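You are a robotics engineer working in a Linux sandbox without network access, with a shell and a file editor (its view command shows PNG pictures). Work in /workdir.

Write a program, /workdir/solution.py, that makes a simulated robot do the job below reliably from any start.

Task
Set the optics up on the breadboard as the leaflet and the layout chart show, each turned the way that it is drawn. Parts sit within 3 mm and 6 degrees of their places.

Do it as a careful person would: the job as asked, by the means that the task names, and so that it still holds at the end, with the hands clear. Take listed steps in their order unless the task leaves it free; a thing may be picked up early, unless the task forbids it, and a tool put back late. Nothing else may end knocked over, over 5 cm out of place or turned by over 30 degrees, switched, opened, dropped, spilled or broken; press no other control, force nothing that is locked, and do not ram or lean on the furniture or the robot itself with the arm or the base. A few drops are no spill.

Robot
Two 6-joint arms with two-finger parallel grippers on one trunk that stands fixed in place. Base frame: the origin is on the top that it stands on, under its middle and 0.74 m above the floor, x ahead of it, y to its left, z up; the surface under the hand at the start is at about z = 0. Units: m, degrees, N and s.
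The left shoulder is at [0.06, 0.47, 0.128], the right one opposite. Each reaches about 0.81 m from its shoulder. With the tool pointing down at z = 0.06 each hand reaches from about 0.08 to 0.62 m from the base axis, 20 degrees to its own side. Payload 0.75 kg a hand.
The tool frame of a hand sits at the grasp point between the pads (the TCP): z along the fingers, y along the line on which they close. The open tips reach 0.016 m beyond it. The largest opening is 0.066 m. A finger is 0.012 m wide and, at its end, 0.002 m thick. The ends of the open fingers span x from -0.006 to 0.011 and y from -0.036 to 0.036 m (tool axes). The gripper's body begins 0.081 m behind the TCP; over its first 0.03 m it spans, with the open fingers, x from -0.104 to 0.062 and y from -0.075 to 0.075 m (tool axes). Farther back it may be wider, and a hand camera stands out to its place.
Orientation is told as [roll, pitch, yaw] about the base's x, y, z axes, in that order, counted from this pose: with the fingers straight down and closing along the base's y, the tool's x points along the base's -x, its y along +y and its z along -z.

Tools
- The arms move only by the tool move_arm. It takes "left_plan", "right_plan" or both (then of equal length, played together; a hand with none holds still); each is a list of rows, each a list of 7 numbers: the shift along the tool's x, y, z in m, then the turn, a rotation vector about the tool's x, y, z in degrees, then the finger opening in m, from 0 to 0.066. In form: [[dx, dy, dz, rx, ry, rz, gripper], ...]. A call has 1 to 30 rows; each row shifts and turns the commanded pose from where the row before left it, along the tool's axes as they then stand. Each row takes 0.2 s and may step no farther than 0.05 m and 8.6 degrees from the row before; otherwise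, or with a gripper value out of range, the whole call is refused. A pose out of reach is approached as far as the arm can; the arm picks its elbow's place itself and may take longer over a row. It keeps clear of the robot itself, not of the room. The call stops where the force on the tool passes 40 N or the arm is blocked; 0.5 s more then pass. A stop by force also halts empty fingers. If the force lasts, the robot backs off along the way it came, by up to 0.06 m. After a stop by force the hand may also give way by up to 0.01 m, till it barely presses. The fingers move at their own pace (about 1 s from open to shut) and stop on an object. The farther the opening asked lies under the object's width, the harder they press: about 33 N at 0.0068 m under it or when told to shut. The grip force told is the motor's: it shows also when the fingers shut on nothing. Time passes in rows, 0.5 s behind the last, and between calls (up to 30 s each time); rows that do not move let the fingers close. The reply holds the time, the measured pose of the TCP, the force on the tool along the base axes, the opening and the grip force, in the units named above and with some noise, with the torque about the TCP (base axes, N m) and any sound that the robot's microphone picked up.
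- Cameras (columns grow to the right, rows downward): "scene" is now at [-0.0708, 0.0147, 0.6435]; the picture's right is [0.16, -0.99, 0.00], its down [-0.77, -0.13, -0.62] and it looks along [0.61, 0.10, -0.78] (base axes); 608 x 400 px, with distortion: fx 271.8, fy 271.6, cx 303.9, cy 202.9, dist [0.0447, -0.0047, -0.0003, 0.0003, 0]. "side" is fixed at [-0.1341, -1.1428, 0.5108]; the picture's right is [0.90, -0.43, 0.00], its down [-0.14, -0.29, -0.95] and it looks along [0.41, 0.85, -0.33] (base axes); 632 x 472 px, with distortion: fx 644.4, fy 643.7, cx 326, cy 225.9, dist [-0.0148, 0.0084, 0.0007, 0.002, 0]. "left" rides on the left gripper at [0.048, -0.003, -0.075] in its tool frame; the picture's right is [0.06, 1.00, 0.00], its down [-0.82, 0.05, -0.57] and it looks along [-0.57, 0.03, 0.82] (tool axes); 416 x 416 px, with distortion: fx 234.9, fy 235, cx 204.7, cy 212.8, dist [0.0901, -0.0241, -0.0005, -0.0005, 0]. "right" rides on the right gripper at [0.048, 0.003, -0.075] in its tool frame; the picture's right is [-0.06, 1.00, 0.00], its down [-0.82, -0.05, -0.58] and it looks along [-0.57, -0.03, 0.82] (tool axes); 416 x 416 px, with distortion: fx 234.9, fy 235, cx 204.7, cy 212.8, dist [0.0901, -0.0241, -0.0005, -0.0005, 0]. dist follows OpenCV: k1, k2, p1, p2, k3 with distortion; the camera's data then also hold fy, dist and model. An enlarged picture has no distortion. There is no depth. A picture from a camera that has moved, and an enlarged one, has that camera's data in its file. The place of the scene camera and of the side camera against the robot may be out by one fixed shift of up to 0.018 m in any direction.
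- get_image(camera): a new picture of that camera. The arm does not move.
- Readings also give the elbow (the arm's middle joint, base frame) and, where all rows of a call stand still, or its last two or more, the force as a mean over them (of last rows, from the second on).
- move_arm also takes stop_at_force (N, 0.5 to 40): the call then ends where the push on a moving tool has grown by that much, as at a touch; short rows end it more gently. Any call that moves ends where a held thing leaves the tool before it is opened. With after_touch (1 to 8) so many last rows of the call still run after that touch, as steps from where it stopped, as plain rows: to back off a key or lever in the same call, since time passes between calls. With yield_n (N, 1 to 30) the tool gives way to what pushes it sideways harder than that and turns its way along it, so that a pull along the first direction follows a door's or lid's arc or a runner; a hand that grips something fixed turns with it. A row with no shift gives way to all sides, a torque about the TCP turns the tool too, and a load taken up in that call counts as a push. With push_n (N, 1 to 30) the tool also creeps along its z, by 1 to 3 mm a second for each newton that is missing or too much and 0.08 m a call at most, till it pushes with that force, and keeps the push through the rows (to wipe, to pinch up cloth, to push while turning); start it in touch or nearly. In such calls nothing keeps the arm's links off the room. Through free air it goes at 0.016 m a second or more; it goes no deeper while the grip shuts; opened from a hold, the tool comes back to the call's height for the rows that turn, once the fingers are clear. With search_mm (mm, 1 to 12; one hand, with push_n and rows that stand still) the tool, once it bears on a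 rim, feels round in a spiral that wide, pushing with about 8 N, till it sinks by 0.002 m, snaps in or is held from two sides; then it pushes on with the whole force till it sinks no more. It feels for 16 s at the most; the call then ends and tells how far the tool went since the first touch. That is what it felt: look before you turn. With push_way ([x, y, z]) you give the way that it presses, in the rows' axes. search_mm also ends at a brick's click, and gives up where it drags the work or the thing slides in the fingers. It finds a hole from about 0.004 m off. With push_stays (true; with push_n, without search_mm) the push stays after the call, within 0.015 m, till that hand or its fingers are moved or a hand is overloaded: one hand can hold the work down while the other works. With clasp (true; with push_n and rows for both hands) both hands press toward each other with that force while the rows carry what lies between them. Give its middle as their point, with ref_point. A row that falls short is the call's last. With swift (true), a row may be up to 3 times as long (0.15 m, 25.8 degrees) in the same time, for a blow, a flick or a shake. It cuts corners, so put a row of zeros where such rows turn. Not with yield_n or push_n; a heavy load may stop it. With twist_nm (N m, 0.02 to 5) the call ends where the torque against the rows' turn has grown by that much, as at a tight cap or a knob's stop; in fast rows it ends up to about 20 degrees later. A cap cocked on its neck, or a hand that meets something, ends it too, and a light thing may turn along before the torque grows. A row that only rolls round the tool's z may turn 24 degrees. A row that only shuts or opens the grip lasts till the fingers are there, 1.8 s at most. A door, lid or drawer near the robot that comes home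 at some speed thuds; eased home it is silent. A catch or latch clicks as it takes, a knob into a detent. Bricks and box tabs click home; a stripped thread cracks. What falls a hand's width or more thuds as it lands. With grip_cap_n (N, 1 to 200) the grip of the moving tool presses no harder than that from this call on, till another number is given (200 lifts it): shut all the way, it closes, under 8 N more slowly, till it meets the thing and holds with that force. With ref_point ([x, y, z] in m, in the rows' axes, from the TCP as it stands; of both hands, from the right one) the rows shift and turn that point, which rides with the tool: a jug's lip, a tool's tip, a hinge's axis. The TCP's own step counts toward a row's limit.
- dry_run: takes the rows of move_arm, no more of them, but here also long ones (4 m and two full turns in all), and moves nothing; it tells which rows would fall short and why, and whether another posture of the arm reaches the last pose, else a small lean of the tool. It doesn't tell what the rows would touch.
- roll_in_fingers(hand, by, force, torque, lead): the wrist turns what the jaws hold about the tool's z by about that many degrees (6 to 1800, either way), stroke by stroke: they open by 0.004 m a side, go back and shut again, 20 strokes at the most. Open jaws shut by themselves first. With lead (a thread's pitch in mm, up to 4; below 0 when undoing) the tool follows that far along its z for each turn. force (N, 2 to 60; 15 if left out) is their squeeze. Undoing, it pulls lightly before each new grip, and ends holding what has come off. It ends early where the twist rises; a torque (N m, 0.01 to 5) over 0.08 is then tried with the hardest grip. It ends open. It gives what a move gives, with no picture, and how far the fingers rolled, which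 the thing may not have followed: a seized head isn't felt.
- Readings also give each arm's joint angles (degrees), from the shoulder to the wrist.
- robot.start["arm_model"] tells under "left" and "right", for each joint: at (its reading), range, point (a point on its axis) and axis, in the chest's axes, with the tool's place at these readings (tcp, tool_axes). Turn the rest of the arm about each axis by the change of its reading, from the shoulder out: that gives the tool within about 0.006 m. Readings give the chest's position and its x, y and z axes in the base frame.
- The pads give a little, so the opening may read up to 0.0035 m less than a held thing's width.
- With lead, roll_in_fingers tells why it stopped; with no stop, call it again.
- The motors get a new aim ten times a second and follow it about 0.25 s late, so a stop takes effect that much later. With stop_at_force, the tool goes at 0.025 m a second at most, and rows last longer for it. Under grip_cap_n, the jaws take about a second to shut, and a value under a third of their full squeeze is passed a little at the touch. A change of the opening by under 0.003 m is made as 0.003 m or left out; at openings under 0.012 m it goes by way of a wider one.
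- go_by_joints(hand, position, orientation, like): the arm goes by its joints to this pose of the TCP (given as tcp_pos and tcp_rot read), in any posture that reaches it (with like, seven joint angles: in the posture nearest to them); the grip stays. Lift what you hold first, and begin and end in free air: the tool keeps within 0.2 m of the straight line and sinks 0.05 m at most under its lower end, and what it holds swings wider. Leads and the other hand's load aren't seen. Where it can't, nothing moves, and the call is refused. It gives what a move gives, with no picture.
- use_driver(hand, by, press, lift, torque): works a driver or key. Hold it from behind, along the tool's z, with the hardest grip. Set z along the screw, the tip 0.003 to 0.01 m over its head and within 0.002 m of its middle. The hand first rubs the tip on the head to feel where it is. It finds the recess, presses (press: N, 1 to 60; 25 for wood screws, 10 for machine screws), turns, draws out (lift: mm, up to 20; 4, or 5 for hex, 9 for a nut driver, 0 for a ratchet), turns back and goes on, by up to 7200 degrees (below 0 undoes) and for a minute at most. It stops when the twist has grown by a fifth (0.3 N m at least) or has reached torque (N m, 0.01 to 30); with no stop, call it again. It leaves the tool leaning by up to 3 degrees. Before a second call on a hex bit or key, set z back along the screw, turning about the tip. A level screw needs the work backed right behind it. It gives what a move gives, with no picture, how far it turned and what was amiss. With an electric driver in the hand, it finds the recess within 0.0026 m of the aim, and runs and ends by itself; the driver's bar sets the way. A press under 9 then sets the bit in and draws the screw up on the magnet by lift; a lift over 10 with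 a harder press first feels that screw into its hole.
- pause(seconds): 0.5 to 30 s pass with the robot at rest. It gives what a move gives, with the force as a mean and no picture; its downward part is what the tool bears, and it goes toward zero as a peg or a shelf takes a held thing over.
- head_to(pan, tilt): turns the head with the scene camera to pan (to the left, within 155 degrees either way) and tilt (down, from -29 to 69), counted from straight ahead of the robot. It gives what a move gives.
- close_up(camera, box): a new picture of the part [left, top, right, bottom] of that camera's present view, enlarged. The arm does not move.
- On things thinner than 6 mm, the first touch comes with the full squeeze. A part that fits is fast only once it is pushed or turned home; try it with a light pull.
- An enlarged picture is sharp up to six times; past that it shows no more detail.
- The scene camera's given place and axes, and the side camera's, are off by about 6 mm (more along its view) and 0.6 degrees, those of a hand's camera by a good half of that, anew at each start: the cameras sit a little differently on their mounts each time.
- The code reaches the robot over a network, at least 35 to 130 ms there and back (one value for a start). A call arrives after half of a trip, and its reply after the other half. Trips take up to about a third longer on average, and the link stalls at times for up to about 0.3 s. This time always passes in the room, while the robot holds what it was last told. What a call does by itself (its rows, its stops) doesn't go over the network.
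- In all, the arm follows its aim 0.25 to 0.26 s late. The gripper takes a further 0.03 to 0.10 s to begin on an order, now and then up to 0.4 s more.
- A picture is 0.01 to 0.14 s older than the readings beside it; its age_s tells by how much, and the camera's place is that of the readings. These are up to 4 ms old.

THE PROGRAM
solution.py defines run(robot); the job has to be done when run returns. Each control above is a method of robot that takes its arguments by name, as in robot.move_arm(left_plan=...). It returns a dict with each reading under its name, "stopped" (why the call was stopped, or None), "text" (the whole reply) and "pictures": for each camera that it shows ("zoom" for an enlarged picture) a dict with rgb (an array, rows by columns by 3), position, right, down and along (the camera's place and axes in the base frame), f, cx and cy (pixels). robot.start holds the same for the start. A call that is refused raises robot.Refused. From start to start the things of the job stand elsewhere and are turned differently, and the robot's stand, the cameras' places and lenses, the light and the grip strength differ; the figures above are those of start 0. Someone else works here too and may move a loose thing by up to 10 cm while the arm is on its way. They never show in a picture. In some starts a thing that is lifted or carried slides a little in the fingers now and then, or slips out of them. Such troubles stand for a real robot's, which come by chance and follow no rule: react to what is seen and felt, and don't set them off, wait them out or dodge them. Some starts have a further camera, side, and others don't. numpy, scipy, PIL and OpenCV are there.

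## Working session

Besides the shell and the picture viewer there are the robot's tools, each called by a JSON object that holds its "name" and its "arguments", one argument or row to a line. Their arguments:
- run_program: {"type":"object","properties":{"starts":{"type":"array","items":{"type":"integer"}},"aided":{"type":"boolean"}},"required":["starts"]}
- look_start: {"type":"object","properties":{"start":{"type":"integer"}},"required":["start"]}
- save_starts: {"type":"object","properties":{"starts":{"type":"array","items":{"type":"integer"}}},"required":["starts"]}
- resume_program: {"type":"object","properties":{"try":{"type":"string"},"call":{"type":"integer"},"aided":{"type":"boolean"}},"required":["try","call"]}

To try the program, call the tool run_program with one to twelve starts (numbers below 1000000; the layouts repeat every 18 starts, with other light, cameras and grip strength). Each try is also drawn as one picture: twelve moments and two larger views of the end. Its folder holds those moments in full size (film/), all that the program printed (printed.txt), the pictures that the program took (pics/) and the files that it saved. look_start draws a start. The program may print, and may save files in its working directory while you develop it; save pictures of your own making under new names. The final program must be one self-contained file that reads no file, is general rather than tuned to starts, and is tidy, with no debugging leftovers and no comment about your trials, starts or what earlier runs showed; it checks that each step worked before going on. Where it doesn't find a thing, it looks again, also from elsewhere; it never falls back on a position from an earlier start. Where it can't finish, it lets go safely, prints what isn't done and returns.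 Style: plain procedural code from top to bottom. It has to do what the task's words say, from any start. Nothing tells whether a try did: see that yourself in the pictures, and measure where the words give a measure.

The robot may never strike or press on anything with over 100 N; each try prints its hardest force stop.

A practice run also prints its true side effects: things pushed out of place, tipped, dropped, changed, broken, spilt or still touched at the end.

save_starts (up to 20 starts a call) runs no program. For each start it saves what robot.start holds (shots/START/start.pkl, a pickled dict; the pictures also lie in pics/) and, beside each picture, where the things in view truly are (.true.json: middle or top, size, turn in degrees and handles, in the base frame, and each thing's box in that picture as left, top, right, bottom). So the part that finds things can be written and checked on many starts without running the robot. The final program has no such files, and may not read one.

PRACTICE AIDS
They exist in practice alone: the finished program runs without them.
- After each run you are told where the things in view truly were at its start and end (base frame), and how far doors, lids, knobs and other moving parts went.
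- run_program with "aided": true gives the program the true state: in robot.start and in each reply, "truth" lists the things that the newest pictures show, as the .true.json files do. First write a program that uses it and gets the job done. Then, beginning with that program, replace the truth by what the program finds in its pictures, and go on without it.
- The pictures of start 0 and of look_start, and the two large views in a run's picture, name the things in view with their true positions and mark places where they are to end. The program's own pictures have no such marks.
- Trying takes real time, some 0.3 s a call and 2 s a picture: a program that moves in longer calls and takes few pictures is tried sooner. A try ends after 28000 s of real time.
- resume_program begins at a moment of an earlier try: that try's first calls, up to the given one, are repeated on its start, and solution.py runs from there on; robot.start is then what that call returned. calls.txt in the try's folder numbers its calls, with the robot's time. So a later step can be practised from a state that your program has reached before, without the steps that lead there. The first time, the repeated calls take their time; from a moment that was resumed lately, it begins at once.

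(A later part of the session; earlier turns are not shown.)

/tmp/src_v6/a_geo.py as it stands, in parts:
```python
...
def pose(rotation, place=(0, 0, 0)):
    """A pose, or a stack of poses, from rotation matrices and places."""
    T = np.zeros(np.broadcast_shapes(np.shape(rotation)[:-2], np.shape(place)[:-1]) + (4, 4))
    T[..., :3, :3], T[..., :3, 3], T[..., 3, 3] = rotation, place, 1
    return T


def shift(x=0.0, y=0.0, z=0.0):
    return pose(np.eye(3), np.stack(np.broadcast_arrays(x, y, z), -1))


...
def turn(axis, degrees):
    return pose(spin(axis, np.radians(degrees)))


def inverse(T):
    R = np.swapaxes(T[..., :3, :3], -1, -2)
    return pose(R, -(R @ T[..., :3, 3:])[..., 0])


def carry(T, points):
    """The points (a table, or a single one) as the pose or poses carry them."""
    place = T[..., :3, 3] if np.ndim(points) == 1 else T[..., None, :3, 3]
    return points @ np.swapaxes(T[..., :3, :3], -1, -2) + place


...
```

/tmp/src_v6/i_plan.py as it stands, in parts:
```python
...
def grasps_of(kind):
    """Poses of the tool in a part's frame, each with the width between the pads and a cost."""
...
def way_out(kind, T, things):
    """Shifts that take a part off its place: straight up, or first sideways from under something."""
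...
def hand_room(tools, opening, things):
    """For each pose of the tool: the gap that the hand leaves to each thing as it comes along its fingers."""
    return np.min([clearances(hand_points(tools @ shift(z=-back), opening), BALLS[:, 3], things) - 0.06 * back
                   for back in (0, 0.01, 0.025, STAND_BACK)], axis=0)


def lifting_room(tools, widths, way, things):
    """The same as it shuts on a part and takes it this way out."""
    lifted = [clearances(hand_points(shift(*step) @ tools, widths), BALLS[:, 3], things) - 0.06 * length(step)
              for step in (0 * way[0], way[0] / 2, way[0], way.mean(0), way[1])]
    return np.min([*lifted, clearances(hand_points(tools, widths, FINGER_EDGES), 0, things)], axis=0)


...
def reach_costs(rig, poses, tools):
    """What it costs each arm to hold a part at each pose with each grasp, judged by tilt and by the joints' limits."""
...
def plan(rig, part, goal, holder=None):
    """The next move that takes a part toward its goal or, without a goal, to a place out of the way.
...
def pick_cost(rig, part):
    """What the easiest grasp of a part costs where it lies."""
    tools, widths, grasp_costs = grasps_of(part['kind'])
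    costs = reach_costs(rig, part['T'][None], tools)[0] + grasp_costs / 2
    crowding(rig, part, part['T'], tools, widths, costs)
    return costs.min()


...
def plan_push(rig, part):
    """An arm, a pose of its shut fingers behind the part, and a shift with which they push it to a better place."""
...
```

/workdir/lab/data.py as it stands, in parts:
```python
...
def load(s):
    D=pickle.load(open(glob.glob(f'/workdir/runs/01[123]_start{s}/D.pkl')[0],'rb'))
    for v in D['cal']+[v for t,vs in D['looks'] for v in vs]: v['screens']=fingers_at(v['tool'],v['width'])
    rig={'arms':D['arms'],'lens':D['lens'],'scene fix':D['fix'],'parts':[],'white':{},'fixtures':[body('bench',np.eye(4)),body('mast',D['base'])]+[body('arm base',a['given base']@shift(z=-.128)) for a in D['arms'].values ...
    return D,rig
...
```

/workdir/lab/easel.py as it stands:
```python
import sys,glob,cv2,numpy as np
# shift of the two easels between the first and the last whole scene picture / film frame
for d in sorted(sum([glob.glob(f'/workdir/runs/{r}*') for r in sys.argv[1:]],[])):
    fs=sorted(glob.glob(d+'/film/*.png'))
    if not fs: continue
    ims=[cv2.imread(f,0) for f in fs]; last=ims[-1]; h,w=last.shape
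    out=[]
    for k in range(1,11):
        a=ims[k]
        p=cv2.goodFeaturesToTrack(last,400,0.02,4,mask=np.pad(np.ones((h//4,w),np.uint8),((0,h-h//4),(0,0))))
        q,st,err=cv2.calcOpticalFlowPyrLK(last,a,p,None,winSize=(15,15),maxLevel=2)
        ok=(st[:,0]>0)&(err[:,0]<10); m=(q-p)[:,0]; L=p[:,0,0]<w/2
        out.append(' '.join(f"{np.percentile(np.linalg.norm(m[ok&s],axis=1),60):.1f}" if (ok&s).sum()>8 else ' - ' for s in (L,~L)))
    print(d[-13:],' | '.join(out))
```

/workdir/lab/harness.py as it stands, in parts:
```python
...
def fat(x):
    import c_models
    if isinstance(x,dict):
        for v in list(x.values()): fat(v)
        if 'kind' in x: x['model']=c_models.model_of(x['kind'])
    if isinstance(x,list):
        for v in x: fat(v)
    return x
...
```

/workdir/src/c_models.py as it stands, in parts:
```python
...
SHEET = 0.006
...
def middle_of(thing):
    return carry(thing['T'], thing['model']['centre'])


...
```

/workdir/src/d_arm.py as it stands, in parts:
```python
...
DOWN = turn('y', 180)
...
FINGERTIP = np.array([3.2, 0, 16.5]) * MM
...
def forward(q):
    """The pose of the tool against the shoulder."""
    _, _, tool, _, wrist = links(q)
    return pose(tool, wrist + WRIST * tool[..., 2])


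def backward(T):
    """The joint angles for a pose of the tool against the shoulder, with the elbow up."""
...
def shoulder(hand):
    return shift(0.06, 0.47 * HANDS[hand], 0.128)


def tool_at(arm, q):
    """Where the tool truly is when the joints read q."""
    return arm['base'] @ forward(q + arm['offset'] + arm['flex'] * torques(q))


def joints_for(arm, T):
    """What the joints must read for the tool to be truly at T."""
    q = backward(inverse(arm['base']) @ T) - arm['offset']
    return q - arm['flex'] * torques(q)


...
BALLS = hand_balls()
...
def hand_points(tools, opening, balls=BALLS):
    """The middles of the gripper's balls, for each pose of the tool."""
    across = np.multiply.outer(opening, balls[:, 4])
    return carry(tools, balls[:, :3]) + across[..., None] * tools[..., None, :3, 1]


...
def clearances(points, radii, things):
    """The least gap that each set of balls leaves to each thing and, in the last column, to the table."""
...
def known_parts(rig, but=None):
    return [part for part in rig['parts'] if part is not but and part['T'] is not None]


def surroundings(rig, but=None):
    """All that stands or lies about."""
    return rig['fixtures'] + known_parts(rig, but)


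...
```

```bash
cd /workdir; export OMP_NUM_THREADS=1 OPENBLAS_NUM_THREADS=1; sed -n 115,130p src/c_models.py; grep -n "mirror.*from \[1[0-9][0-9]\|CARRY silver\|CARRY mirror" runs/040_start312/log.txt | head; cd lab; python - <<'E'
import pickle,glob
from harness import *
from j_act import *
for s in ('317','338','404'):
    rig=fat(pickle.load(open(f'/workdir/runs/040_start312/snap{s}.pkl','rb')))
    print(s,[ (p['kind'],(p['T'][:3,3]*1e3).round()) for p in rig['parts'] if p['kind']=='mirror' and p['T'] is not None])
for f in rig['fixtures']:
    if f['kind']=='easel': print(f['T'][:3,3]*1e3,np.degrees(np.arctan2(f['T'][1,0],f['T'][0,0])))
E
```

```text
@lru_cache(None)
def model_of(kind):
    if kind == 'bench':
        return build(bench_pieces(), 0.0025)
    if kind == 'easel':
        corners = [(x, y, z) for x, z in ((0, 0), (160, 265), (193, 0)) for y in (-210, 210)]
        return build([solid(corners, 'white')], 0.006)
    if kind == 'arm base':
        return build([rod('z', (0, 0, 6), 216, 12, 'black'), rod('z', (0, 0, 90), 128, 180, 'black'),
                      box((-120, 0, 35), (130, 130, 70), 'black')], 0.006)
    if kind == 'mast':
        return build([rod('z', (0, 0, 35), 120, 70, 'black'), rod('z', (-20, 0, 300), 104, 600, 'black')], 0.006)
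    if kind == 'palm':
        return build([box((0, 0, -91), (64, 150, 20), 'black'), box((-70, 0, -123), (74, 46, 50), 'black'),
117:[322 545s] MOVE mirror left cost 6.7/2 w40 tilt 20>20 from [146.9 156.5   6.3] up0.33 to [-198.7   32.6    5.3] up0.32
125:[336 568s] CARRY mirror left cost 5.9/2 w39 tilt 20>20 from [147.2 156.5   5.9] up0.33 to [-198.7   32.6    5.3] up0.32
333:[641 903s] CARRY mirror left cost 5.7/2 w16 tilt 46>45 from [-123.1  340.2   17.9] up-0.00 to [ -44.  -270.    15.2] up1.00
414:[731 994s] CARRY mirror right cost 2.2/1 w16 tilt 30>30 from [ -43.4 -271.1   15.6] up1.00 to [ 100. -170.   20.] up1.00
470:[794 1060s] CARRY mirror right cost 3.9/1 w16 tilt 31>60 from [-147.1 -277.5   17.7] up-0.00 to [ -55. -170.   20.] up1.00
655:[999 1252s] CARRY mirror left cost 6.8/2 w39 tilt 29>8 from [201.7 -75.3  10.6] up0.00 to [-261.1   -6.2   14.5] up-0.15
679:[1056 1341s] CARRY mirror left cost 2.4/1 w37 tilt 55>45 from [-247.     9.9   14.8] up-0.16 to [-55. 175.  20.] up1.00
317 [('mirror', array([-148., -276.,   18.])), ('mirror', array([147., 157.,   6.])), ('mirror', array([-123.,  340.,   18.]))]
338 [('mirror', array([-148., -276.,   18.])), ('mirror', array([-123.,  340.,   18.]))]
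404 [('mirror', array([-148., -276.,   18.])), ('mirror', array([202., -76.,  11.])), ('mirror', array([-123.,  340.,   18.]))]
[191.  234.9  -0. ] 1.8018775611434221
[ 217.7 -228.4   -0. ] 0.00015950380142289465
```

```bash
cd /workdir; cat > solution.py <<'E'
def run(robot):
    s=robot.pause(seconds=0.5)
    print(s['left_tcp_pos'],s['left_tcp_rot'],s['left_gripper_width'])
    robot.close_up(camera='scene',box=[100,0,400,200])
    try: robot.close_up(camera='side',box=[150,60,450,280])
    except Exception as e: print(e)
E
```

```text
(no output)
```

{"name": "resume_program", "arguments": {
  "try": "045_start420",
  "call": 318
}}

```text
start 420: the program ran to its end; ended at 554 s after 3 calls; force stops 0; side effects: wj mirror2 is still touched; wj board leaflet is still touched; picture: runs/046_start420/film.png
truly, at the start (base frame, m): fibre collimator middle [0.531, -0.142, 0.039], turned -80.0 degrees; half-wave plate middle [0.234, 0.243, 0.053], turned 145.0 degrees; brass iris middle [0.53, -0.06, 0.045], turned 15.0 degrees; silver mirror middle [0.224, 0.4, 0.019], turned -7.0 degrees; silver mirror middle [0.204, -0.136, 0.019], turned -179.0 degrees; silver mirror middle [0.523, 0.219, 0.012], turned -154.0 degrees; quarter-wave plate middle [0.418, -0.058, 0.053], turned 173.0 degrees; focusing lens middle [0.421, 0.401, 0.049], turned -85.0 degrees; red photodiode middle [0.2, 0.35, 0.047], turned 135.0 degrees; beam dump middle [0.381, -0.334, 0.039], turned -145.0 degrees; optical isolator middle [0.457, -0.335, 0.013], turned 33.0 degrees; splitter cube middle [0.399, 0.623, 0.015], turned -9.0 degrees; vapour cell middle [0.121, -0.226, 0.014], turned -63.0 degrees; magnetic shield middle [0.401, 0.545, 0.017], turned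 -4.0 degrees; filter block middle [0.342, -0.393, 0.018], turned -79.0 degrees; leaflet middle [0.642, 0.333, 0.133], turned -88.0 degrees
truly, at the end (base frame, m): fibre collimator middle [0.531, -0.142, 0.039], turned -80.0 degrees; half-wave plate middle [0.46, 0.13, 0.061], turned 1.0 degrees; brass iris middle [0.46, 0.06, 0.065], turned 0.0 degrees; silver mirror middle [0.224, 0.4, 0.019], turned -7.0 degrees; silver mirror middle [0.204, -0.136, 0.019], turned -179.0 degrees; silver mirror middle [0.522, 0.218, 0.012], turned -153.0 degrees; quarter-wave plate middle [0.418, -0.058, 0.053], turned 173.0 degrees; focusing lens middle [0.421, 0.401, 0.049], turned -85.0 degrees; red photodiode middle [0.2, 0.35, 0.047], turned 135.0 degrees; beam dump middle [0.381, -0.334, 0.039], turned -145.0 degrees; optical isolator middle [0.457, -0.335, 0.013], turned 33.0 degrees; splitter cube middle [0.399, 0.623, 0.015], turned -9.0 degrees; vapour cell middle [0.121, -0.226, 0.014], turned -63.0 degrees; magnetic shield middle [0.401, 0.545, 0.017], turned -4.0 degrees; filter block middle [0.342, -0.393, 0.018], turned -79.0 degrees; leaflet middle [0.657, 0.331, 0.133], turned -86.0 degrees
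[0.5418, 0.2075, 0.0297] [-17.5, -1.0, 19.9] 0.0399
```

```bash
cd /workdir; ls runs/046_start420/pics | tail; python - <<'E'
import cv2,glob,numpy as np
fs=sorted(glob.glob('runs/046_start420/pics/*zoom.png'),key=lambda f:int(f.split('/')[-1].split('_')[0]))[-2:]
ims=[cv2.imread(f) for f in fs];h=600
ims=[cv2.resize(i,None,fx=h/i.shape[0],fy=h/i.shape[0]) for i in ims]
cv2.imwrite('/tmp/m.png',(255*(np.hstack(ims)/255)**0.7).astype('u1'))
E
```

```text
360_zoom.json
360_zoom.png
361_zoom.json
361_zoom.png
```

View /tmp/m.png

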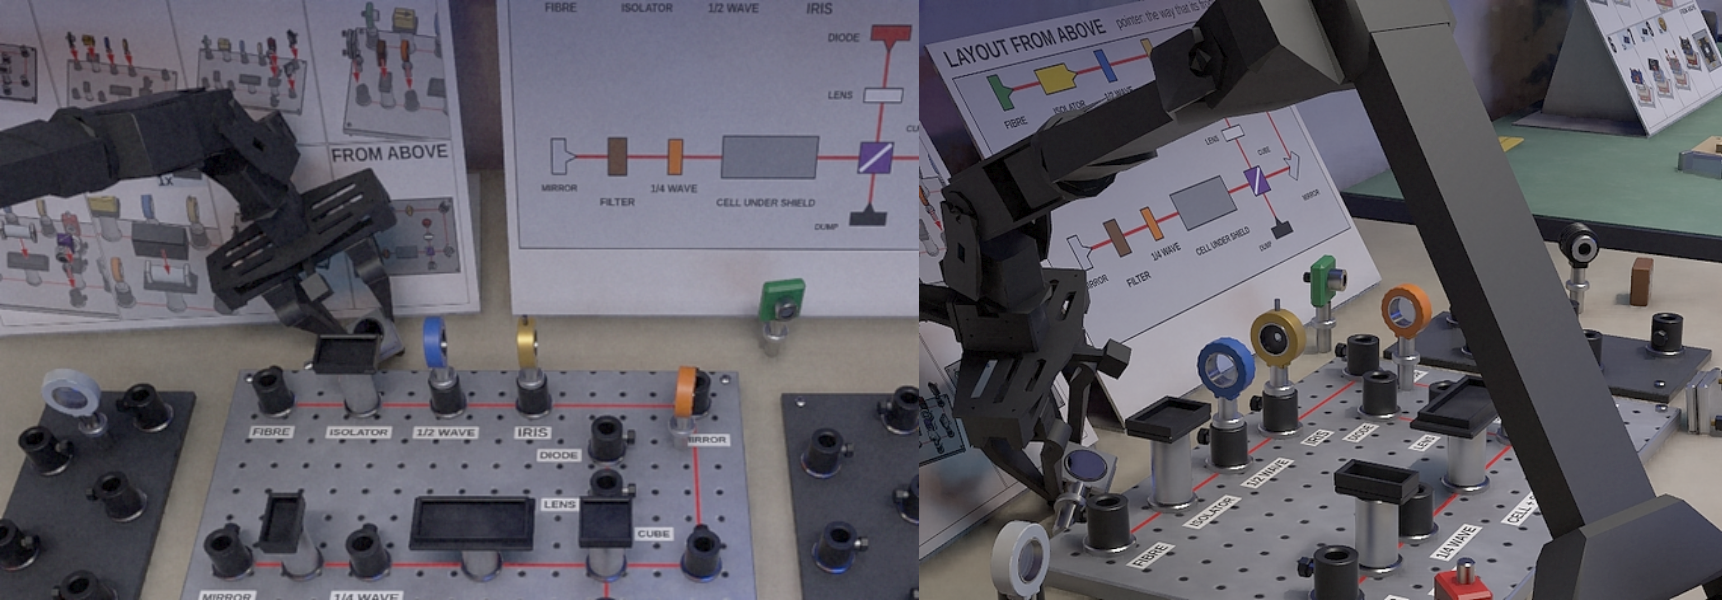

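```bash
cd /workdir/lab; export OMP_NUM_THREADS=1 OPENBLAS_NUM_THREADS=1; python - <<'E'
import pickle,glob,json
from harness import *
from j_act import *
T=pose(Rotation.from_euler('xyz',[-17.5,-1.0,19.9],degrees=True).as_matrix(),[0.5418,0.2075,0.0297])@DOWN
print(T.round(3)*1e3)
for c,yaw in(((0.642,0.333),2),((0.657,0.331),4)):
    E=shift(*c)@turn('z',yaw)@shift(-0.0965)
    P=carry(inverse(E),hand_points(T[None],0.04)[0])
    n=np.array([-265,0,160.]);n/=np.linalg.norm(n)
    d=P@n-BALLS[:,3]
    i=np.argsort(d)[:4];print(yaw,(d[i]*1e3).round(1),(BALLS[i,:4]*1e3).round())
rig=fat(pickle.load(open('/workdir/runs/040_start312/snap317.pkl','rb')))
arm=rig['arms']['left'];print(np.degrees(arm['offset']),arm['flex'],arm['base'])
import i_plan
i_plan.robot_agrees=lambda *a:True
for f in rig['fixtures']:
    if f['kind']=='easel': f['T']=f['T']@shift(-SHEET)
part=[p for p in rig['parts'] if p['kind']=='mirror' and p['T'][0,3]>0.1][0]
m=plan(rig,part,None);print(m['cost'])
t=part['T']@m['grasp'];print(t*1e3)
q=joints_for(arm,t);R=shoulder('left')@forward(q);print(R[:3,3]*1e3,Rotation.from_matrix((R@DOWN)[:3,:3]).as_euler('xyz',degrees=True))
print(hand_room(t[None],0.048,surroundings(rig,part))*1e3,[x['kind'] for x in surroundings(rig,part)])
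E
```

```text
[[-940. -320.  118.  542.]
 [-340.  899. -277.  208.]
 [ -17. -301. -954.   30.]
 [   0.    0.    0. 1000.]]
2 [-10.7  -9.6  -8.5  -4.4] [[ -97.  -12. -103.   14.]
 [ -97.    0. -103.   14.]
 [ -97.   12. -103.   14.]
 [ -91.   -8. -122.   24.]]
4 [ 4.2  5.   5.7 10.3] [[ -97.  -12. -103.   14.]
 [ -97.    0. -103.   14.]
 [ -97.   12. -103.   14.]
 [ -91.   -8. -122.   24.]]
[ 0.2 -0.2  0.1 -2.2  0.7  3.1] [-0. -0. -0.  0.  0.  0.] [[ 1.  -0.   0.  -0.3]
 [ 0.   1.   0.   0.4]
 [-0.  -0.   1.   0.1]
 [ 0.   0.   0.   1. ]]
8.261537820100784
[[-929.8 -310.5  197.9  182.6]
 [-356.6  893.  -274.5  110.1]
 [ -91.5 -325.8 -941.    35.3]
 [   0.     0.     0.  1000. ]]
[540.9 207.9  32.8] [-18.3  -6.2  22.4]
[[13.3 56.7 56.7 56.7  1.4 56.7 56.7 56.7 56.7 56.7 56.7 56.7 56.7 56.7 56.7 56.7 56.7 56.7 56.7 56.7 11. ]] ['bench', 'mast', 'arm base', 'arm base', 'easel', 'easel', 'iris', 'half-wave plate', 'isolator', 'fibre collimator', 'lens', 'photodiode', 'mirror', 'quarter-wave plate', 'filter', 'mirror', 'vapour cell', 'beam dump', 'splitter cube', 'shield']
```

```bash
cd /workdir/lab; export OMP_NUM_THREADS=1 OPENBLAS_NUM_THREADS=1; cat > e3.py <<'E'
import pickle,glob,json
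from harness import *
import harness
harness.log=lambda *a:None
from j_act import *
num=lambda s:int(s.split('snap')[-1][:-4])
best={}
for d in sorted(glob.glob('/workdir/runs/0[2-4]*')):
    sn=sorted(glob.glob(d+'/snap*.pkl'),key=num)
    if len(sn)>10: best[int(d.split('start')[1])%18]=sn
for lay,sn in sorted(best.items()):
    for s in sn:
        rig=fat(pickle.load(open(s,'rb')))
        if rig['parts']: break
    E=[f for f in rig['fixtures'] if f['kind']=='easel'];T0=[e['T'] for e in E]
    out=[]
    for p in known_parts(rig):
        if min(abs(carry(inverse(T),middle_of(p))[0]) for T in T0)>0.12: continue
        cs=[]
        for sh,lean in((0,0),(.006,0),(.006,2.5),(.006,4)):
            for e,T in zip(E,T0): e['T']=T@shift(-sh)@turn('y',-lean)
            cs.append(float(pick_cost(rig,p)))
        if np.ptp(np.minimum(cs,99))>0.3: out.append(f"{p['kind'][:6]} {np.round(cs,1).tolist()}")
    print(lay,s.split('/')[-2],'; '.join(out),flush=True)
E
python e3.py
```

```text
0 038_start306 
1 038_start307 
2 038_start308 
3 038_start309 
4 038_start310 
5 038_start311 
6 040_start312 mirror [0.5, 2.0, inf, inf]
7 040_start313 
8 040_start404 
9 040_start405 
10 033_start208 
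11 033_start209 
12 036_start300 
13 036_start301 
14 036_start302 
15 036_start303 
16 037_start304 
17 036_start305 
```

```bash
cd /workdir/lab; export OMP_NUM_THREADS=1 OPENBLAS_NUM_THREADS=1; cat > /tmp/e4.py <<'E'
import pickle,glob,json
from harness import *
import harness
harness.log=lambda *a:None
from j_act import *
import i_plan
i_plan.robot_agrees=lambda *a:True
rig=fat(pickle.load(open('/workdir/runs/040_start312/snap317.pkl','rb')))
E=[f for f in rig['fixtures'] if f['kind']=='easel']
for e in E: e['T']=e['T']@shift(-.006)
part=[p for p in rig['parts'] if p['kind']=='mirror' and p['T'][0,3]>0.1][0]
tools,widths,gc=grasps_of('mirror')
c=reach_costs(rig,part['T'][None],tools)[0]+gc/2
j=np.flatnonzero(np.isfinite(c).any(0));things=surroundings(rig,part)
at=part['T']@tools[j];way=way_out('mirror',part['T'],things);print(way*1e3)
room=np.minimum(hand_room(at,widths[j]+.008,things),lifting_room(at,widths[j],way,things))
names=[t['kind'] for t in things]+['table']
for k in np.argsort(-room.min(1))[:25]:
    o=np.argsort(room[k])[:3]
    P=hand_points(at[k:k+1],widths[j[k]]+.008)[0]
    per=np.array([clearances(p[None,None],np.array([r]),things)[0,o[0]] for p,r in zip(P,BALLS[:,3])])
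    print(j[k],c[:,j[k]],round(widths[j[k]]*1e3),carry(tools[j[k]],FINGERTIP)*1e3,'z',at[k][:3,2]*100,'x',at[k][:3,0]*100,[(names[i],round(room[k,i]*1e3,1)) for i in o],(BALLS[per.argmin(),:3]*1e3).round())
for e in E: e['T']=e['T']@turn('y',-3)
import time;t=time.time()
try:
    arm,tool,step=plan_push(rig,part);print(arm['hand'],tool*1e3,step*1e3,time.time()-t)
except Exception as e: print(e)
E
PYTHONPATH=. python /tmp/e4.py
```

```text
Traceback (most recent call last):
  File "/tmp/e4.py", line 2, in <module>
    from harness import *
  File "/workdir/lab/harness.py", line 3, in <module>
    import numpy as np, cv2
ModuleNotFoundError: No module named 'cv2'
```

```bash
cd /workdir/lab; export OMP_NUM_THREADS=1 OPENBLAS_NUM_THREADS=1; echo $PYTHONPATH; cp /tmp/e4.py e4.py; python e4.py
```

```text
[[ 0.  0. 12.]
 [ 0.  0. 60.]]
562 [0.4 inf] 40 [-12.9 -13.2  62. ] z [ 19.8 -27.5 -94.1] x [-93.  -35.7  -9.1] [('easel', np.float64(1.4)), ('table', np.float64(11.0)), ('bench', np.float64(13.3))] [ -97.  -12. -103.]
842 [1.7 inf] 12 [-2.6  1.5 11. ] z [ -5.  -35.7 -93.3] x [-31.   89.3 -32.6] [('bench', np.float64(-2.6)), ('table', np.float64(4.0)), ('easel', np.float64(5.5))] [ 8. -1. 16.]
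840 [1.7 inf] 12 [-2.6  1.5 11. ] z [ -5.  -35.7 -93.3] x [ 31.  -89.3  32.6] [('bench', np.float64(-2.6)), ('table', np.float64(4.0)), ('easel', np.float64(5.5))] [-1.  1. 16.]
836 [1.6 inf] 12 [-2.5  1.4 10.2] z [-12.8 -11.4 -98.5] x [ 28.7 -95.5   7.3] [('bench', np.float64(-2.6)), ('easel', np.float64(0.6)), ('table', np.float64(5.0))] [-1.  1. 16.]
838 [1.6 inf] 12 [-2.5  1.4 10.2] z [-12.8 -11.4 -98.5] x [-28.7  95.5  -7.3] [('bench', np.float64(-2.6)), ('easel', np.float64(-0.6)), ('table', np.float64(5.0))] [ 8. -1. 16.]
846 [1.9 inf] 12 [-2.5  1.4 11.8] z [  3.3 -57.6 -81.6] x [-31.3  77.  -55.6] [('bench', np.float64(-2.9)), ('table', np.float64(3.3)), ('easel', np.float64(6.9))] [ 8. -2. 11.]
902 [1.6 inf] 12 [-2.8  0.7 10.2] z [ 11.1  -3.4 -99.3] x [-35.1  93.4  -7.1] [('bench', np.float64(-3.3)), ('table', np.float64(5.7)), ('easel', np.float64(26.3))] [ 8. -2. 11.]
559 [0.4 inf] 40 [-12.6 -12.5  62. ] z [ -5.  -35.7 -93.3] x [ 94.9  27.3 -15.5] [('easel', np.float64(-3.3)), ('table', np.float64(10.8)), ('bench', np.float64(26.5))] [ 51.   0. -80.]
900 [1.6 inf] 12 [-2.8  0.8 10.2] z [ 11.1  -3.4 -99.3] x [ 35.1 -93.4   7.1] [('bench', np.float64(-3.5)), ('table', np.float64(5.7)), ('easel', np.float64(26.3))] [ 18.  16. -56.]
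898 [1.6 inf] 12 [-2.5  0.7  9.5] z [  1.6  20.9 -97.8] x [ 36.8 -91.1 -18.8] [('bench', np.float64(-3.6)), ('table', np.float64(5.2)), ('easel', np.float64(19.0))] [  0.  16. -56.]
844 [1.9 inf] 12 [-2.5  1.4 11.8] z [  3.3 -57.6 -81.6] x [ 31.3 -77.   55.6] [('bench', np.float64(-3.6)), ('table', np.float64(3.3)), ('easel', np.float64(6.2))] [ -8.  11. -20.]
907 [1.6 inf] 12 [-6.8  1.8 11. ] z [ 19.8 -27.5 -94.1] x [-31.   89.3 -32.6] [('bench', np.float64(-4.0)), ('table', np.float64(1.0)), ('easel', np.float64(24.8))] [ 8. -4.  5.]
839 [1.5 inf] 12 [-5.9  3.4  9.2] z [-12.8 -11.4 -98.5] x [-28.7  95.5  -7.3] [('bench', np.float64(-4.1)), ('easel', np.float64(-1.8)), ('table', np.float64(1.1))] [ 8. -2. 11.]
837 [1.5 inf] 12 [-5.9  3.4  9.2] z [-12.8 -11.4 -98.5] x [ 28.7 -95.5   7.3] [('bench', np.float64(-4.2)), ('easel', np.float64(-0.7)), ('table', np.float64(1.1))] [-2.  2. 11.]
906 [1.7 inf] 12 [-2.9  0.8 11. ] z [ 19.8 -27.5 -94.1] x [-31.   89.3 -32.6] [('bench', np.float64(-4.3)), ('table', np.float64(4.7)), ('easel', np.float64(26.7))] [ 8. -2. 11.]
903 [1.5 inf] 12 [-6.5  1.7  9.2] z [ 11.1  -3.4 -99.3] x [-35.1  93.4  -7.1] [('bench', np.float64(-4.3)), ('table', np.float64(1.7)), ('easel', np.float64(24.3))] [ 8. -2. 11.]
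843 [1.6 inf] 12 [-6.1  3.5 11. ] z [ -5.  -35.7 -93.3] x [-31.   89.3 -32.6] [('bench', np.float64(-4.4)), ('table', np.float64(0.3)), ('easel', np.float64(3.5))] [ 8. -2. 11.]
847 [1.8 inf] 12 [-5.9  3.4 12.8] z [  3.3 -57.6 -81.6] x [-31.3  77.  -55.6] [('bench', np.float64(-4.4)), ('table', np.float64(0.0)), ('easel', np.float64(5.0))] [ 8. -2. 11.]
841 [1.6 inf] 12 [-6.1  3.5 11. ] z [ -5.  -35.7 -93.3] x [ 31.  -89.3  32.6] [('bench', np.float64(-4.6)), ('table', np.float64(0.3)), ('easel', np.float64(3.4))] [-2.  2. 11.]
899 [1.6 inf] 12 [-5.9  1.6  7.5] z [  1.6  20.9 -97.8] x [ 36.8 -91.1 -18.8] [('bench', np.float64(-4.7)), ('table', np.float64(1.3)), ('easel', np.float64(16.8))] [-2.  2. 11.]
901 [1.5 inf] 12 [-6.5  1.7  9.2] z [ 11.1  -3.4 -99.3] x [ 35.1 -93.4   7.1] [('bench', np.float64(-4.7)), ('table', np.float64(1.7)), ('easel', np.float64(24.6))] [-2.  2. 11.]
905 [1.6 inf] 12 [-6.8  1.8 11. ] z [ 19.8 -27.5 -94.1] x [ 31.  -89.3  32.6] [('bench', np.float64(-4.8)), ('table', np.float64(1.0)), ('lens', np.float64(11.1))] [-11.  14. -31.]
850 [2.4 inf] 12 [-2.3  1.3 12.5] z [ 11.2 -75.6 -64.5] x [-29.4  59.5 -74.8] [('bench', np.float64(-5.3)), ('easel', np.float64(1.8)), ('table', np.float64(2.8))] [  9. -14. -31.]
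904 [1.7 inf] 12 [-2.9  0.8 11. ] z [ 19.8 -27.5 -94.1] x [ 31.  -89.3  32.6] [('bench', np.float64(-5.8)), ('table', np.float64(4.7)), ('lens', np.float64(12.4))] [-11.  14. -31.]
845 [1.8 inf] 12 [-5.9  3.4 12.8] z [  3.3 -57.6 -81.6] x [ 31.3 -77.   55.6] [('bench', np.float64(-5.8)), ('table', np.float64(0.0)), ('easel', np.float64(3.9))] [-11.  14. -31.]
left [[ 628.2 -775.9  -57.1  146.8]
 [-774.  -615.9 -146.9   80.2]
 [  78.8  136.5 -987.5   39.3]
 [   0.     0.     0.  1000. ]] [12.  20.8  0. ] 4.602474927902222
```

```bash
cd /workdir; cat lab/wrapper.py; cp lab/wrapper.py solution.py
```

```text
import sys; sys.path.insert(0,'/workdir/lab')
from harness import *
from j_act import *
def run(robot):
    tee();rig=new_rig(Proxy(robot))
    try: work(rig)
    except SystemError: print('WATCHDOG')
    log('END',round(time.time()-S['t0']))
```

{"name": "run_program", "arguments": {
  "starts": [420]
}}

```text
start 420: the program ran to its end; ended at 2087 s after 1643 calls; force stops 0; side effects: none; picture: runs/047_start420/film.png
truly, at the start (base frame, m): fibre collimator middle [0.531, -0.142, 0.039], turned -80.0 degrees; half-wave plate middle [0.234, 0.243, 0.053], turned 145.0 degrees; brass iris middle [0.53, -0.06, 0.045], turned 15.0 degrees; silver mirror middle [0.224, 0.4, 0.019], turned -7.0 degrees; silver mirror middle [0.204, -0.136, 0.019], turned -179.0 degrees; silver mirror middle [0.523, 0.219, 0.012], turned -154.0 degrees; quarter-wave plate middle [0.418, -0.058, 0.053], turned 173.0 degrees; focusing lens middle [0.421, 0.401, 0.049], turned -85.0 degrees; red photodiode middle [0.2, 0.35, 0.047], turned 135.0 degrees; beam dump middle [0.381, -0.334, 0.039], turned -145.0 degrees; optical isolator middle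 [0.457, -0.335, 0.013], turned 33.0 degrees; splitter cube middle [0.399, 0.623, 0.015], turned -9.0 degrees; vapour cell middle [0.121, -0.226, 0.014], turned -63.0 degrees; magnetic shield middle [0.401, 0.545, 0.017], turned -4.0 degrees; filter block middle [0.342, -0.393, 0.018], turned -79.0 degrees; leaflet middle [0.642, 0.333, 0.133], turned -88.0 degrees
truly, at the end (base frame, m): fibre collimator middle [0.46, 0.269, 0.06], turned 0.0 degrees; half-wave plate middle [0.46, 0.13, 0.061], turned 180.0 degrees; brass iris middle [0.46, 0.061, 0.065], turned -1.0 degrees; silver mirror middle [0.466, -0.075, 0.062], turned -135.0 degrees; silver mirror middle [0.3, -0.075, 0.062], turned 136.0 degrees; silver mirror middle [0.304, 0.283, 0.062], turned 0.0 degrees; quarter-wave plate middle [0.305, 0.174, 0.061], turned -179.0 degrees; focusing lens middle [0.36, 0.0, 0.061], turned 91.0 degrees; red photodiode middle [0.411, 0.0, 0.067], turned -90.0 degrees; beam dump middle [0.249, 0.0, 0.06], turned 90.0 degrees; optical isolator middle [0.46, 0.2, 0.083], turned -90.0 degrees; splitter cube middle [0.305, 0.0, 0.083], turned -90.0 degrees; vapour cell middle [0.305, 0.093, 0.083], turned -90.0 degrees; magnetic shield middle [0.305, 0.092, 0.085], turned -90.0 degrees; filter block middle [0.304, 0.224, 0.083], turned -180.0 degrees; leaflet middle [0.656, 0.331, 0.133], turned -87.0 degrees
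Setback: there is no way to move the mirror.
Setback: there is no way to move the mirror.
Setback: there is no way to move the mirror.
Setback: there is no way to move the mirror.
Setback: there is no way to move the mirror.
Setback: there is no way to move the mirror.
Setback: the beam dump has moved.
Setback: the beam dump does not go in.
All parts are set up as the chart shows.
```

```bash
cd /workdir; grep -n "MOVE\|CARRY\|PRINT\|push\|TEXT\|SNAP" runs/047_start420/log.txt | cut -c1-220 | head -90
```

```text
23:[226 334s] SNAP
24:[233 339s] MOVE iris right cost 3.2/1 w37 tilt 37>37 from [ 170.4 -158.3    0.9] up1.00 to [100. -40.  20.] up1.00
32:[253 350s] CARRY iris right cost 2.7/1 w36 tilt 37>36 from [ 171.7 -159.2    3.2] up1.00 to [100. -40.  20.] up1.00
54:[279 366s] SNAP
56:[284 370s] MOVE half-wave plate left cost 2.1/1 w37 tilt 15>15 from [-124.5  142.7   12.7] up1.00 to [100.  30.  20.] up1.00
64:[297 378s] CARRY half-wave plate left cost 2.1/1 w37 tilt 15>15 from [-125.9  142.5   12.1] up1.00 to [100.  30.  20.] up1.00
86:[323 393s] SNAP
89:[328 399s] MOVE isolator right cost 4.0/2 w26 tilt 0>0 from [  98.8 -432.1    2.2] up1.00 to [-220.  -60.    0.] up1.00
97:[341 409s] CARRY isolator right cost 4.0/2 w25 tilt 0>0 from [  98.6 -433.5    2.1] up1.00 to [-220.  -60.    0.] up1.00
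106:[353 419s] SNAP
109:[360 425s] MOVE isolator left cost 2.0/1 w26 tilt 0>0 from [-220.8  -60.9   -1. ] up1.00 to [100.  100.   69.6] up1.00
117:[374 433s] CARRY isolator left cost 2.3/1 w25 tilt 1>1 from [-221.8  -59.3    0.3] up1.00 to [100.  100.   69.6] up1.00
136:[397 447s] SNAP
140:[402 451s] MOVE fibre collimator right cost 4.3/2 w34 tilt 15>15 from [ 173.4 -240.5    1.7] up1.00 to [-112. -100.   20.] up1.00
148:[416 460s] CARRY fibre collimator right cost 4.1/2 w33 tilt 15>14 from [ 173.5 -241.2    2.1] up1.00 to [-112. -100.   20.] up1.00
167:[439 476s] SNAP
171:[444 479s] MOVE fibre collimator left cost 2.1/1 w34 tilt 0>0 from [-112.4 -100.3   20.7] up1.00 to [100. 170.  20.] up1.00
179:[458 487s] CARRY fibre collimator left cost 2.0/1 w33 tilt 1>1 from [-112.2 -100.1   21.1] up1.00 to [100. 170.  20.] up1.00
200:[483 503s] SNAP
205:[488 507s] MOVE lens left cost 2.5/1 w37 tilt 22>22 from [ 61.2 301.1   8.9] up1.00 to [   0. -100.   20.] up1.00
213:[502 514s] CARRY lens left cost 2.1/1 w36 tilt 23>23 from [ 61.4 300.9   8.6] up1.00 to [   0. -100.   20.] up1.00
235:[529 533s] SNAP
241:[534 536s] MOVE photodiode left cost 2.8/1 w30 tilt 30>30 from [-158.   247.5   -2.3] up1.00 to [  52. -100.   20.] up1.00
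249:[547 544s] CARRY photodiode left cost 2.5/1 w29 tilt 30>30 from [-160.1  249.4   -0.4] up1.00 to [  52. -100.   20.] up1.00
295:[598 578s] SNAP
303:[603 584s] MOVE mirror left cost 7.1/2 w16 tilt 45>45 from [-122.7  340.4   18. ] up0.00 to [ -44.  -270.    15.2] up1.00
311:[616 594s] CARRY mirror left cost 5.7/2 w16 tilt 46>44 from [-123.   339.8   18.1] up-0.00 to [ -44.  -270.    15.2] up1.00
337:[648 618s] SNAP
344:[653 623s] MOVE mirror right cost 3.1/1 w16 tilt 30>30 from [ -44.4 -270.2   15.6] up1.00 to [ 100. -170.   20.] up1.00
352:[666 631s] CARRY mirror right cost 2.2/1 w16 tilt 30>30 from [ -43.1 -271.3   16. ] up1.00 to [ 100. -170.   20.] up1.00
372:[690 646s] SNAP
380:[695 651s] MOVE mirror right cost 4.9/1 w16 tilt 31>60 from [-147.3 -277.9   18.5] up-0.00 to [ -55. -170.   20.] up1.00
388:[710 659s] CARRY mirror right cost 4.0/1 w16 tilt 30>60 from [-147.  -277.8   18.1] up-0.00 to [ -55. -170.   20.] up1.00
412:[738 679s] SNAP
421:[743 683s] MOVE quarter-wave plate left cost 4.0/1 w37 tilt 26>26 from [  59.3 -157.5   13.6] up1.00 to [-55.  75.  20.] up1.00
429:[757 691s] CARRY quarter-wave plate left cost 2.2/1 w36 tilt 26>26 from [  58.8 -158.3   13. ] up1.00 to [-55.  75.  20.] up1.00
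450:[782 707s] SNAP
460:[787 713s] MOVE filter right cost 4.2/2 w36 tilt 15>15 from [ -17.2 -491.2    0.5] up1.00 to [-220.  -40.    0.] up1.00
468:[800 721s] CARRY filter right cost 4.1/2 w35 tilt 15>15 from [ -17.  -492.7    0.4] up1.00 to [-220.  -40.    0.] up1.00
478:[813 730s] SNAP
488:[821 736s] MOVE filter left cost 2.0/1 w36 tilt 0>0 from [-219.9  -41.6   -1.7] up1.00 to [-55.  125.   64.8] up1.00
496:[834 744s] CARRY filter left cost 2.0/1 w35 tilt 0>0 from [-221.1  -39.9   -0. ] up1.00 to [-55.  125.   64.8] up1.00
560:[903 787s] SNAP
571:[908 795s] PRINT Setback: there is no way to move the mirror.
572:[908 795s] SNAP
584:[946 867s] PRINT Setback: there is no way to move the mirror.
585:[946 867s] SNAP
597:[984 940s] PRINT Setback: there is no way to move the mirror.
598:[984 940s] SNAP
610:[1022 1008s] PRINT Setback: there is no way to move the mirror.
611:[1022 1008s] SNAP
623:[1060 1074s] PRINT Setback: there is no way to move the mirror.
624:[1060 1074s] SNAP
636:[1098 1143s] PRINT Setback: there is no way to move the mirror.
637:[1098 1143s] SNAP
649:[1136 1216s] push mirror left [-4.2 23.6  0. ]
651:[1154 1236s] SNAP
662:[1161 1247s] push mirror left [10.2 58.1  0. ]
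664:[1184 1270s] SNAP
675:[1191 1285s] MOVE fibre collimator left cost 2.0/1 w34 tilt 0>0 from [100.  170.3  20. ] up1.00 to [-44.  340.   15.2] up1.00
683:[1205 1295s] CARRY fibre collimator left cost 2.0/1 w33 tilt 0>0 from [100.3 170.3  20.6] up1.00 to [-44.  340.   15.2] up1.00
706:[1232 1314s] SNAP
716:[1237 1321s] MOVE mirror left cost 7.4/2 w40 tilt 20>20 from [142.  225.4   6.3] up0.33 to [-262.9   84.4    5.3] up0.32
724:[1252 1337s] CARRY mirror left cost 6.0/2 w40 tilt 20>20 from [142.5 225.    5.5] up0.34 to [-262.9   84.4    5.3] up0.32
734:[1265 1349s] SNAP
744:[1272 1353s] MOVE fibre collimator left cost 2.0/1 w34 tilt 0>0 from [-43.4 339.9  15.6] up1.00 to [100. 170.  20.] up1.00
752:[1285 1360s] CARRY fibre collimator left cost 2.0/1 w33 tilt 0>0 from [-42.9 340.2  15.8] up1.00 to [100. 170.  20.] up1.00
773:[1310 1376s] SNAP
784:[1315 1378s] MOVE mirror left cost 3.4/1 w38 tilt 43>30 from [-264.1   86.7    5. ] up0.34 to [-55. 175.  20.] up1.00
792:[1330 1388s] CARRY mirror left cost 2.2/1 w37 tilt 43>30 from [-264.2   86.5    5.4] up0.33 to [-55. 175.  20.] up1.00
814:[1356 1406s] SNAP
826:[1361 1409s] MOVE vapour cell right cost 2.8/1 w25 tilt 30>30 from [-238.3 -325.4    0.4] up1.00 to [-55.   -8.   68.7] up1.00
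834:[1374 1416s] CARRY vapour cell right cost 2.8/1 w23 tilt 30>30 from [-236.2 -327.8   -1.8] up1.00 to [-55.   -8.   68.7] up1.00
855:[1399 1434s] SNAP
868:[1404 1437s] MOVE beam dump right cost 2.1/1 w31 tilt 0>0 from [  23.8 -436.4   -1.9] up1.00 to [-112. -100.   20.] up1.00
870:[1407 1439s] PRINT Setback: the beam dump has moved.
871:[1407 1439s] SNAP
884:[1414 1443s] MOVE beam dump right cost 2.1/1 w31 tilt 0>0 from [  24.9 -435.6    0.4] up1.00 to [-112. -100.   20.] up1.00
892:[1427 1453s] CARRY beam dump right cost 2.1/1 w31 tilt 2>2 from [  24.  -435.4    0.7] up1.00 to [-112. -100.   20.] up1.00
948:[1483 1499s] PRINT Setback: the beam dump does not go in.
949:[1484 1501s] CARRY beam dump right cost 4.1/2 w31 tilt 7>8 from [  24.  -435.4    0.7] up1.00 to [ -88.  -340.    15.2] up1.00
971:[1510 1523s] SNAP
984:[1515 1526s] MOVE beam dump right cost 2.1/1 w31 tilt 0>0 from [ -87.6 -339.9   15.7] up1.00 to [-112. -100.   20.] up1.00
992:[1528 1534s] CARRY beam dump right cost 2.1/1 w31 tilt 0>0 from [ -87.1 -340.8   15.1] up1.00 to [-112. -100.   20.] up1.00
1014:[1554 1552s] SNAP
1028:[1559 1555s] MOVE splitter cube left cost 2.1/1 w30 tilt 15>15 from [ 40.2 522.6  -0.1] up1.00 to [ -55.  -100.    67.7] up1.00
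1036:[1572 1562s] CARRY splitter cube left cost 2.1/1 w29 tilt 15>15 from [ 40.5 522.6  -0. ] up1.00 to [ -55.  -100.    67.7] up1.00
1056:[1596 1578s] SNAP
1071:[1601 1581s] MOVE shield left cost 2.0/1 w41 tilt 1>0 from [ 42.4 446.1  -1.4] up1.00 to [-55.   -8.   67.8] up1.00
1079:[1614 1588s] CARRY shield left cost 2.0/1 w40 tilt 1>0 from [ 42.7 445.6  -0.1] up1.00 to [-55.   -8.   67.8] up1.00
```

```bash
cd /workdir/lab; export OMP_NUM_THREADS=1 OPENBLAS_NUM_THREADS=1; cat > e5.py <<'E'
import pickle,glob,json
from harness import *
from j_act import *
rig=fat(pickle.load(open('/workdir/runs/047_start420/snap903.pkl','rb')))
arm=rig['arms']['left']
T=pose(Rotation.from_euler('xyz',[-17.5,-1.0,19.9],degrees=True).as_matrix(),[0.5418,0.2075,0.0297])@DOWN
q=backward(inverse(shoulder('left'))@T);t=tool_at(arm,q);print(t*1e3,np.degrees(arm['offset']))
for f in rig['fixtures']:
    if f['kind']=='easel': print(f['T'][:3,3]*1e3,np.degrees(np.arctan2(f['T'][1,0],f['T'][0,0])))
for c,yaw in(((0.642,0.333),2),((0.657,0.331),4)):
    E=shift(-0.36,-0.1)@shift(*c)@turn('z',yaw)@shift(-0.0965);print(E[:3,3]*1e3)
    P=carry(inverse(E),hand_points(t[None],0.04)[0])
    n=np.array([-265,0,160.]);n/=np.linalg.norm(n)
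    d=P@n-BALLS[:,3]
    i=np.argsort(d)[:4];print(yaw,(d[i]*1e3).round(1),(BALLS[i,:4]*1e3).round(),P[i[0]]*1e3)
part=[p for p in rig['parts'] if p['kind']=='mirror' and p['T'][0,3]>0.1 and p['T'][1,3]>0][0]
tools,widths,gc=grasps_of('mirror')
print((part['T']@tools[562])*1e3, hand_room((part['T']@tools[562])[None],.048,surroundings(rig,part))[0,:6]*1e3)
E
python e5.py; python easel.py 047; python body.py 047
```

```text
[[-948.2 -300.5  103.   184.2]
 [-317.7  897.1 -307.   109.4]
 [  -0.2 -323.8 -946.1   33.1]
 [   0.     0.     0.  1000. ]] [ 0.2 -0.1 -0.1 -2.3  0.7  2.9]
[ 211.8 -228.3    0. ] -0.010905074299267948
[185.2 230.2   0. ] 1.7557792181514809
[185.6 229.6   0. ]
2 [-14.  -13.3 -12.5  -8.1] [[ -97.  -12. -103.   14.]
 [ -97.    0. -103.   14.]
 [ -97.   12. -103.   14.]
 [ -91.   -8. -122.   24.]] [ 81.2 -71.4 134.4]
[200.7 224.3   0. ]
4 [0.8 1.2 1.6 6.5] [[ -97.  -12. -103.   14.]
 [ -97.    0. -103.   14.]
 [ -97.   12. -103.   14.]
 [ -91.   -8. -122.   24.]] [ 63.9 -67.8 134.4]
[[-929.3 -311.4  198.6  182.9]
 [-357.8  892.5 -274.6  110.2]
 [ -91.7 -326.3 -940.8   34.8]
 [   0.     0.     0.  1000. ]] [12.7 56.7 56.7 56.7 56.7  1. ]
/047_start420 4.2 0.2 | 4.2 0.2 | 4.3 0.2 | 4.2 0.2 | 4.2 0.2 | 4.4 0.2 | 4.2  -  | 4.3 0.2 | 4.2 0.2 | 0.1 0.2
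047_start420 1248 body easel -10.7 ball[-97, -12, -103]; 1247 fing easel 3.6 ball[-1, -1, 16]
```

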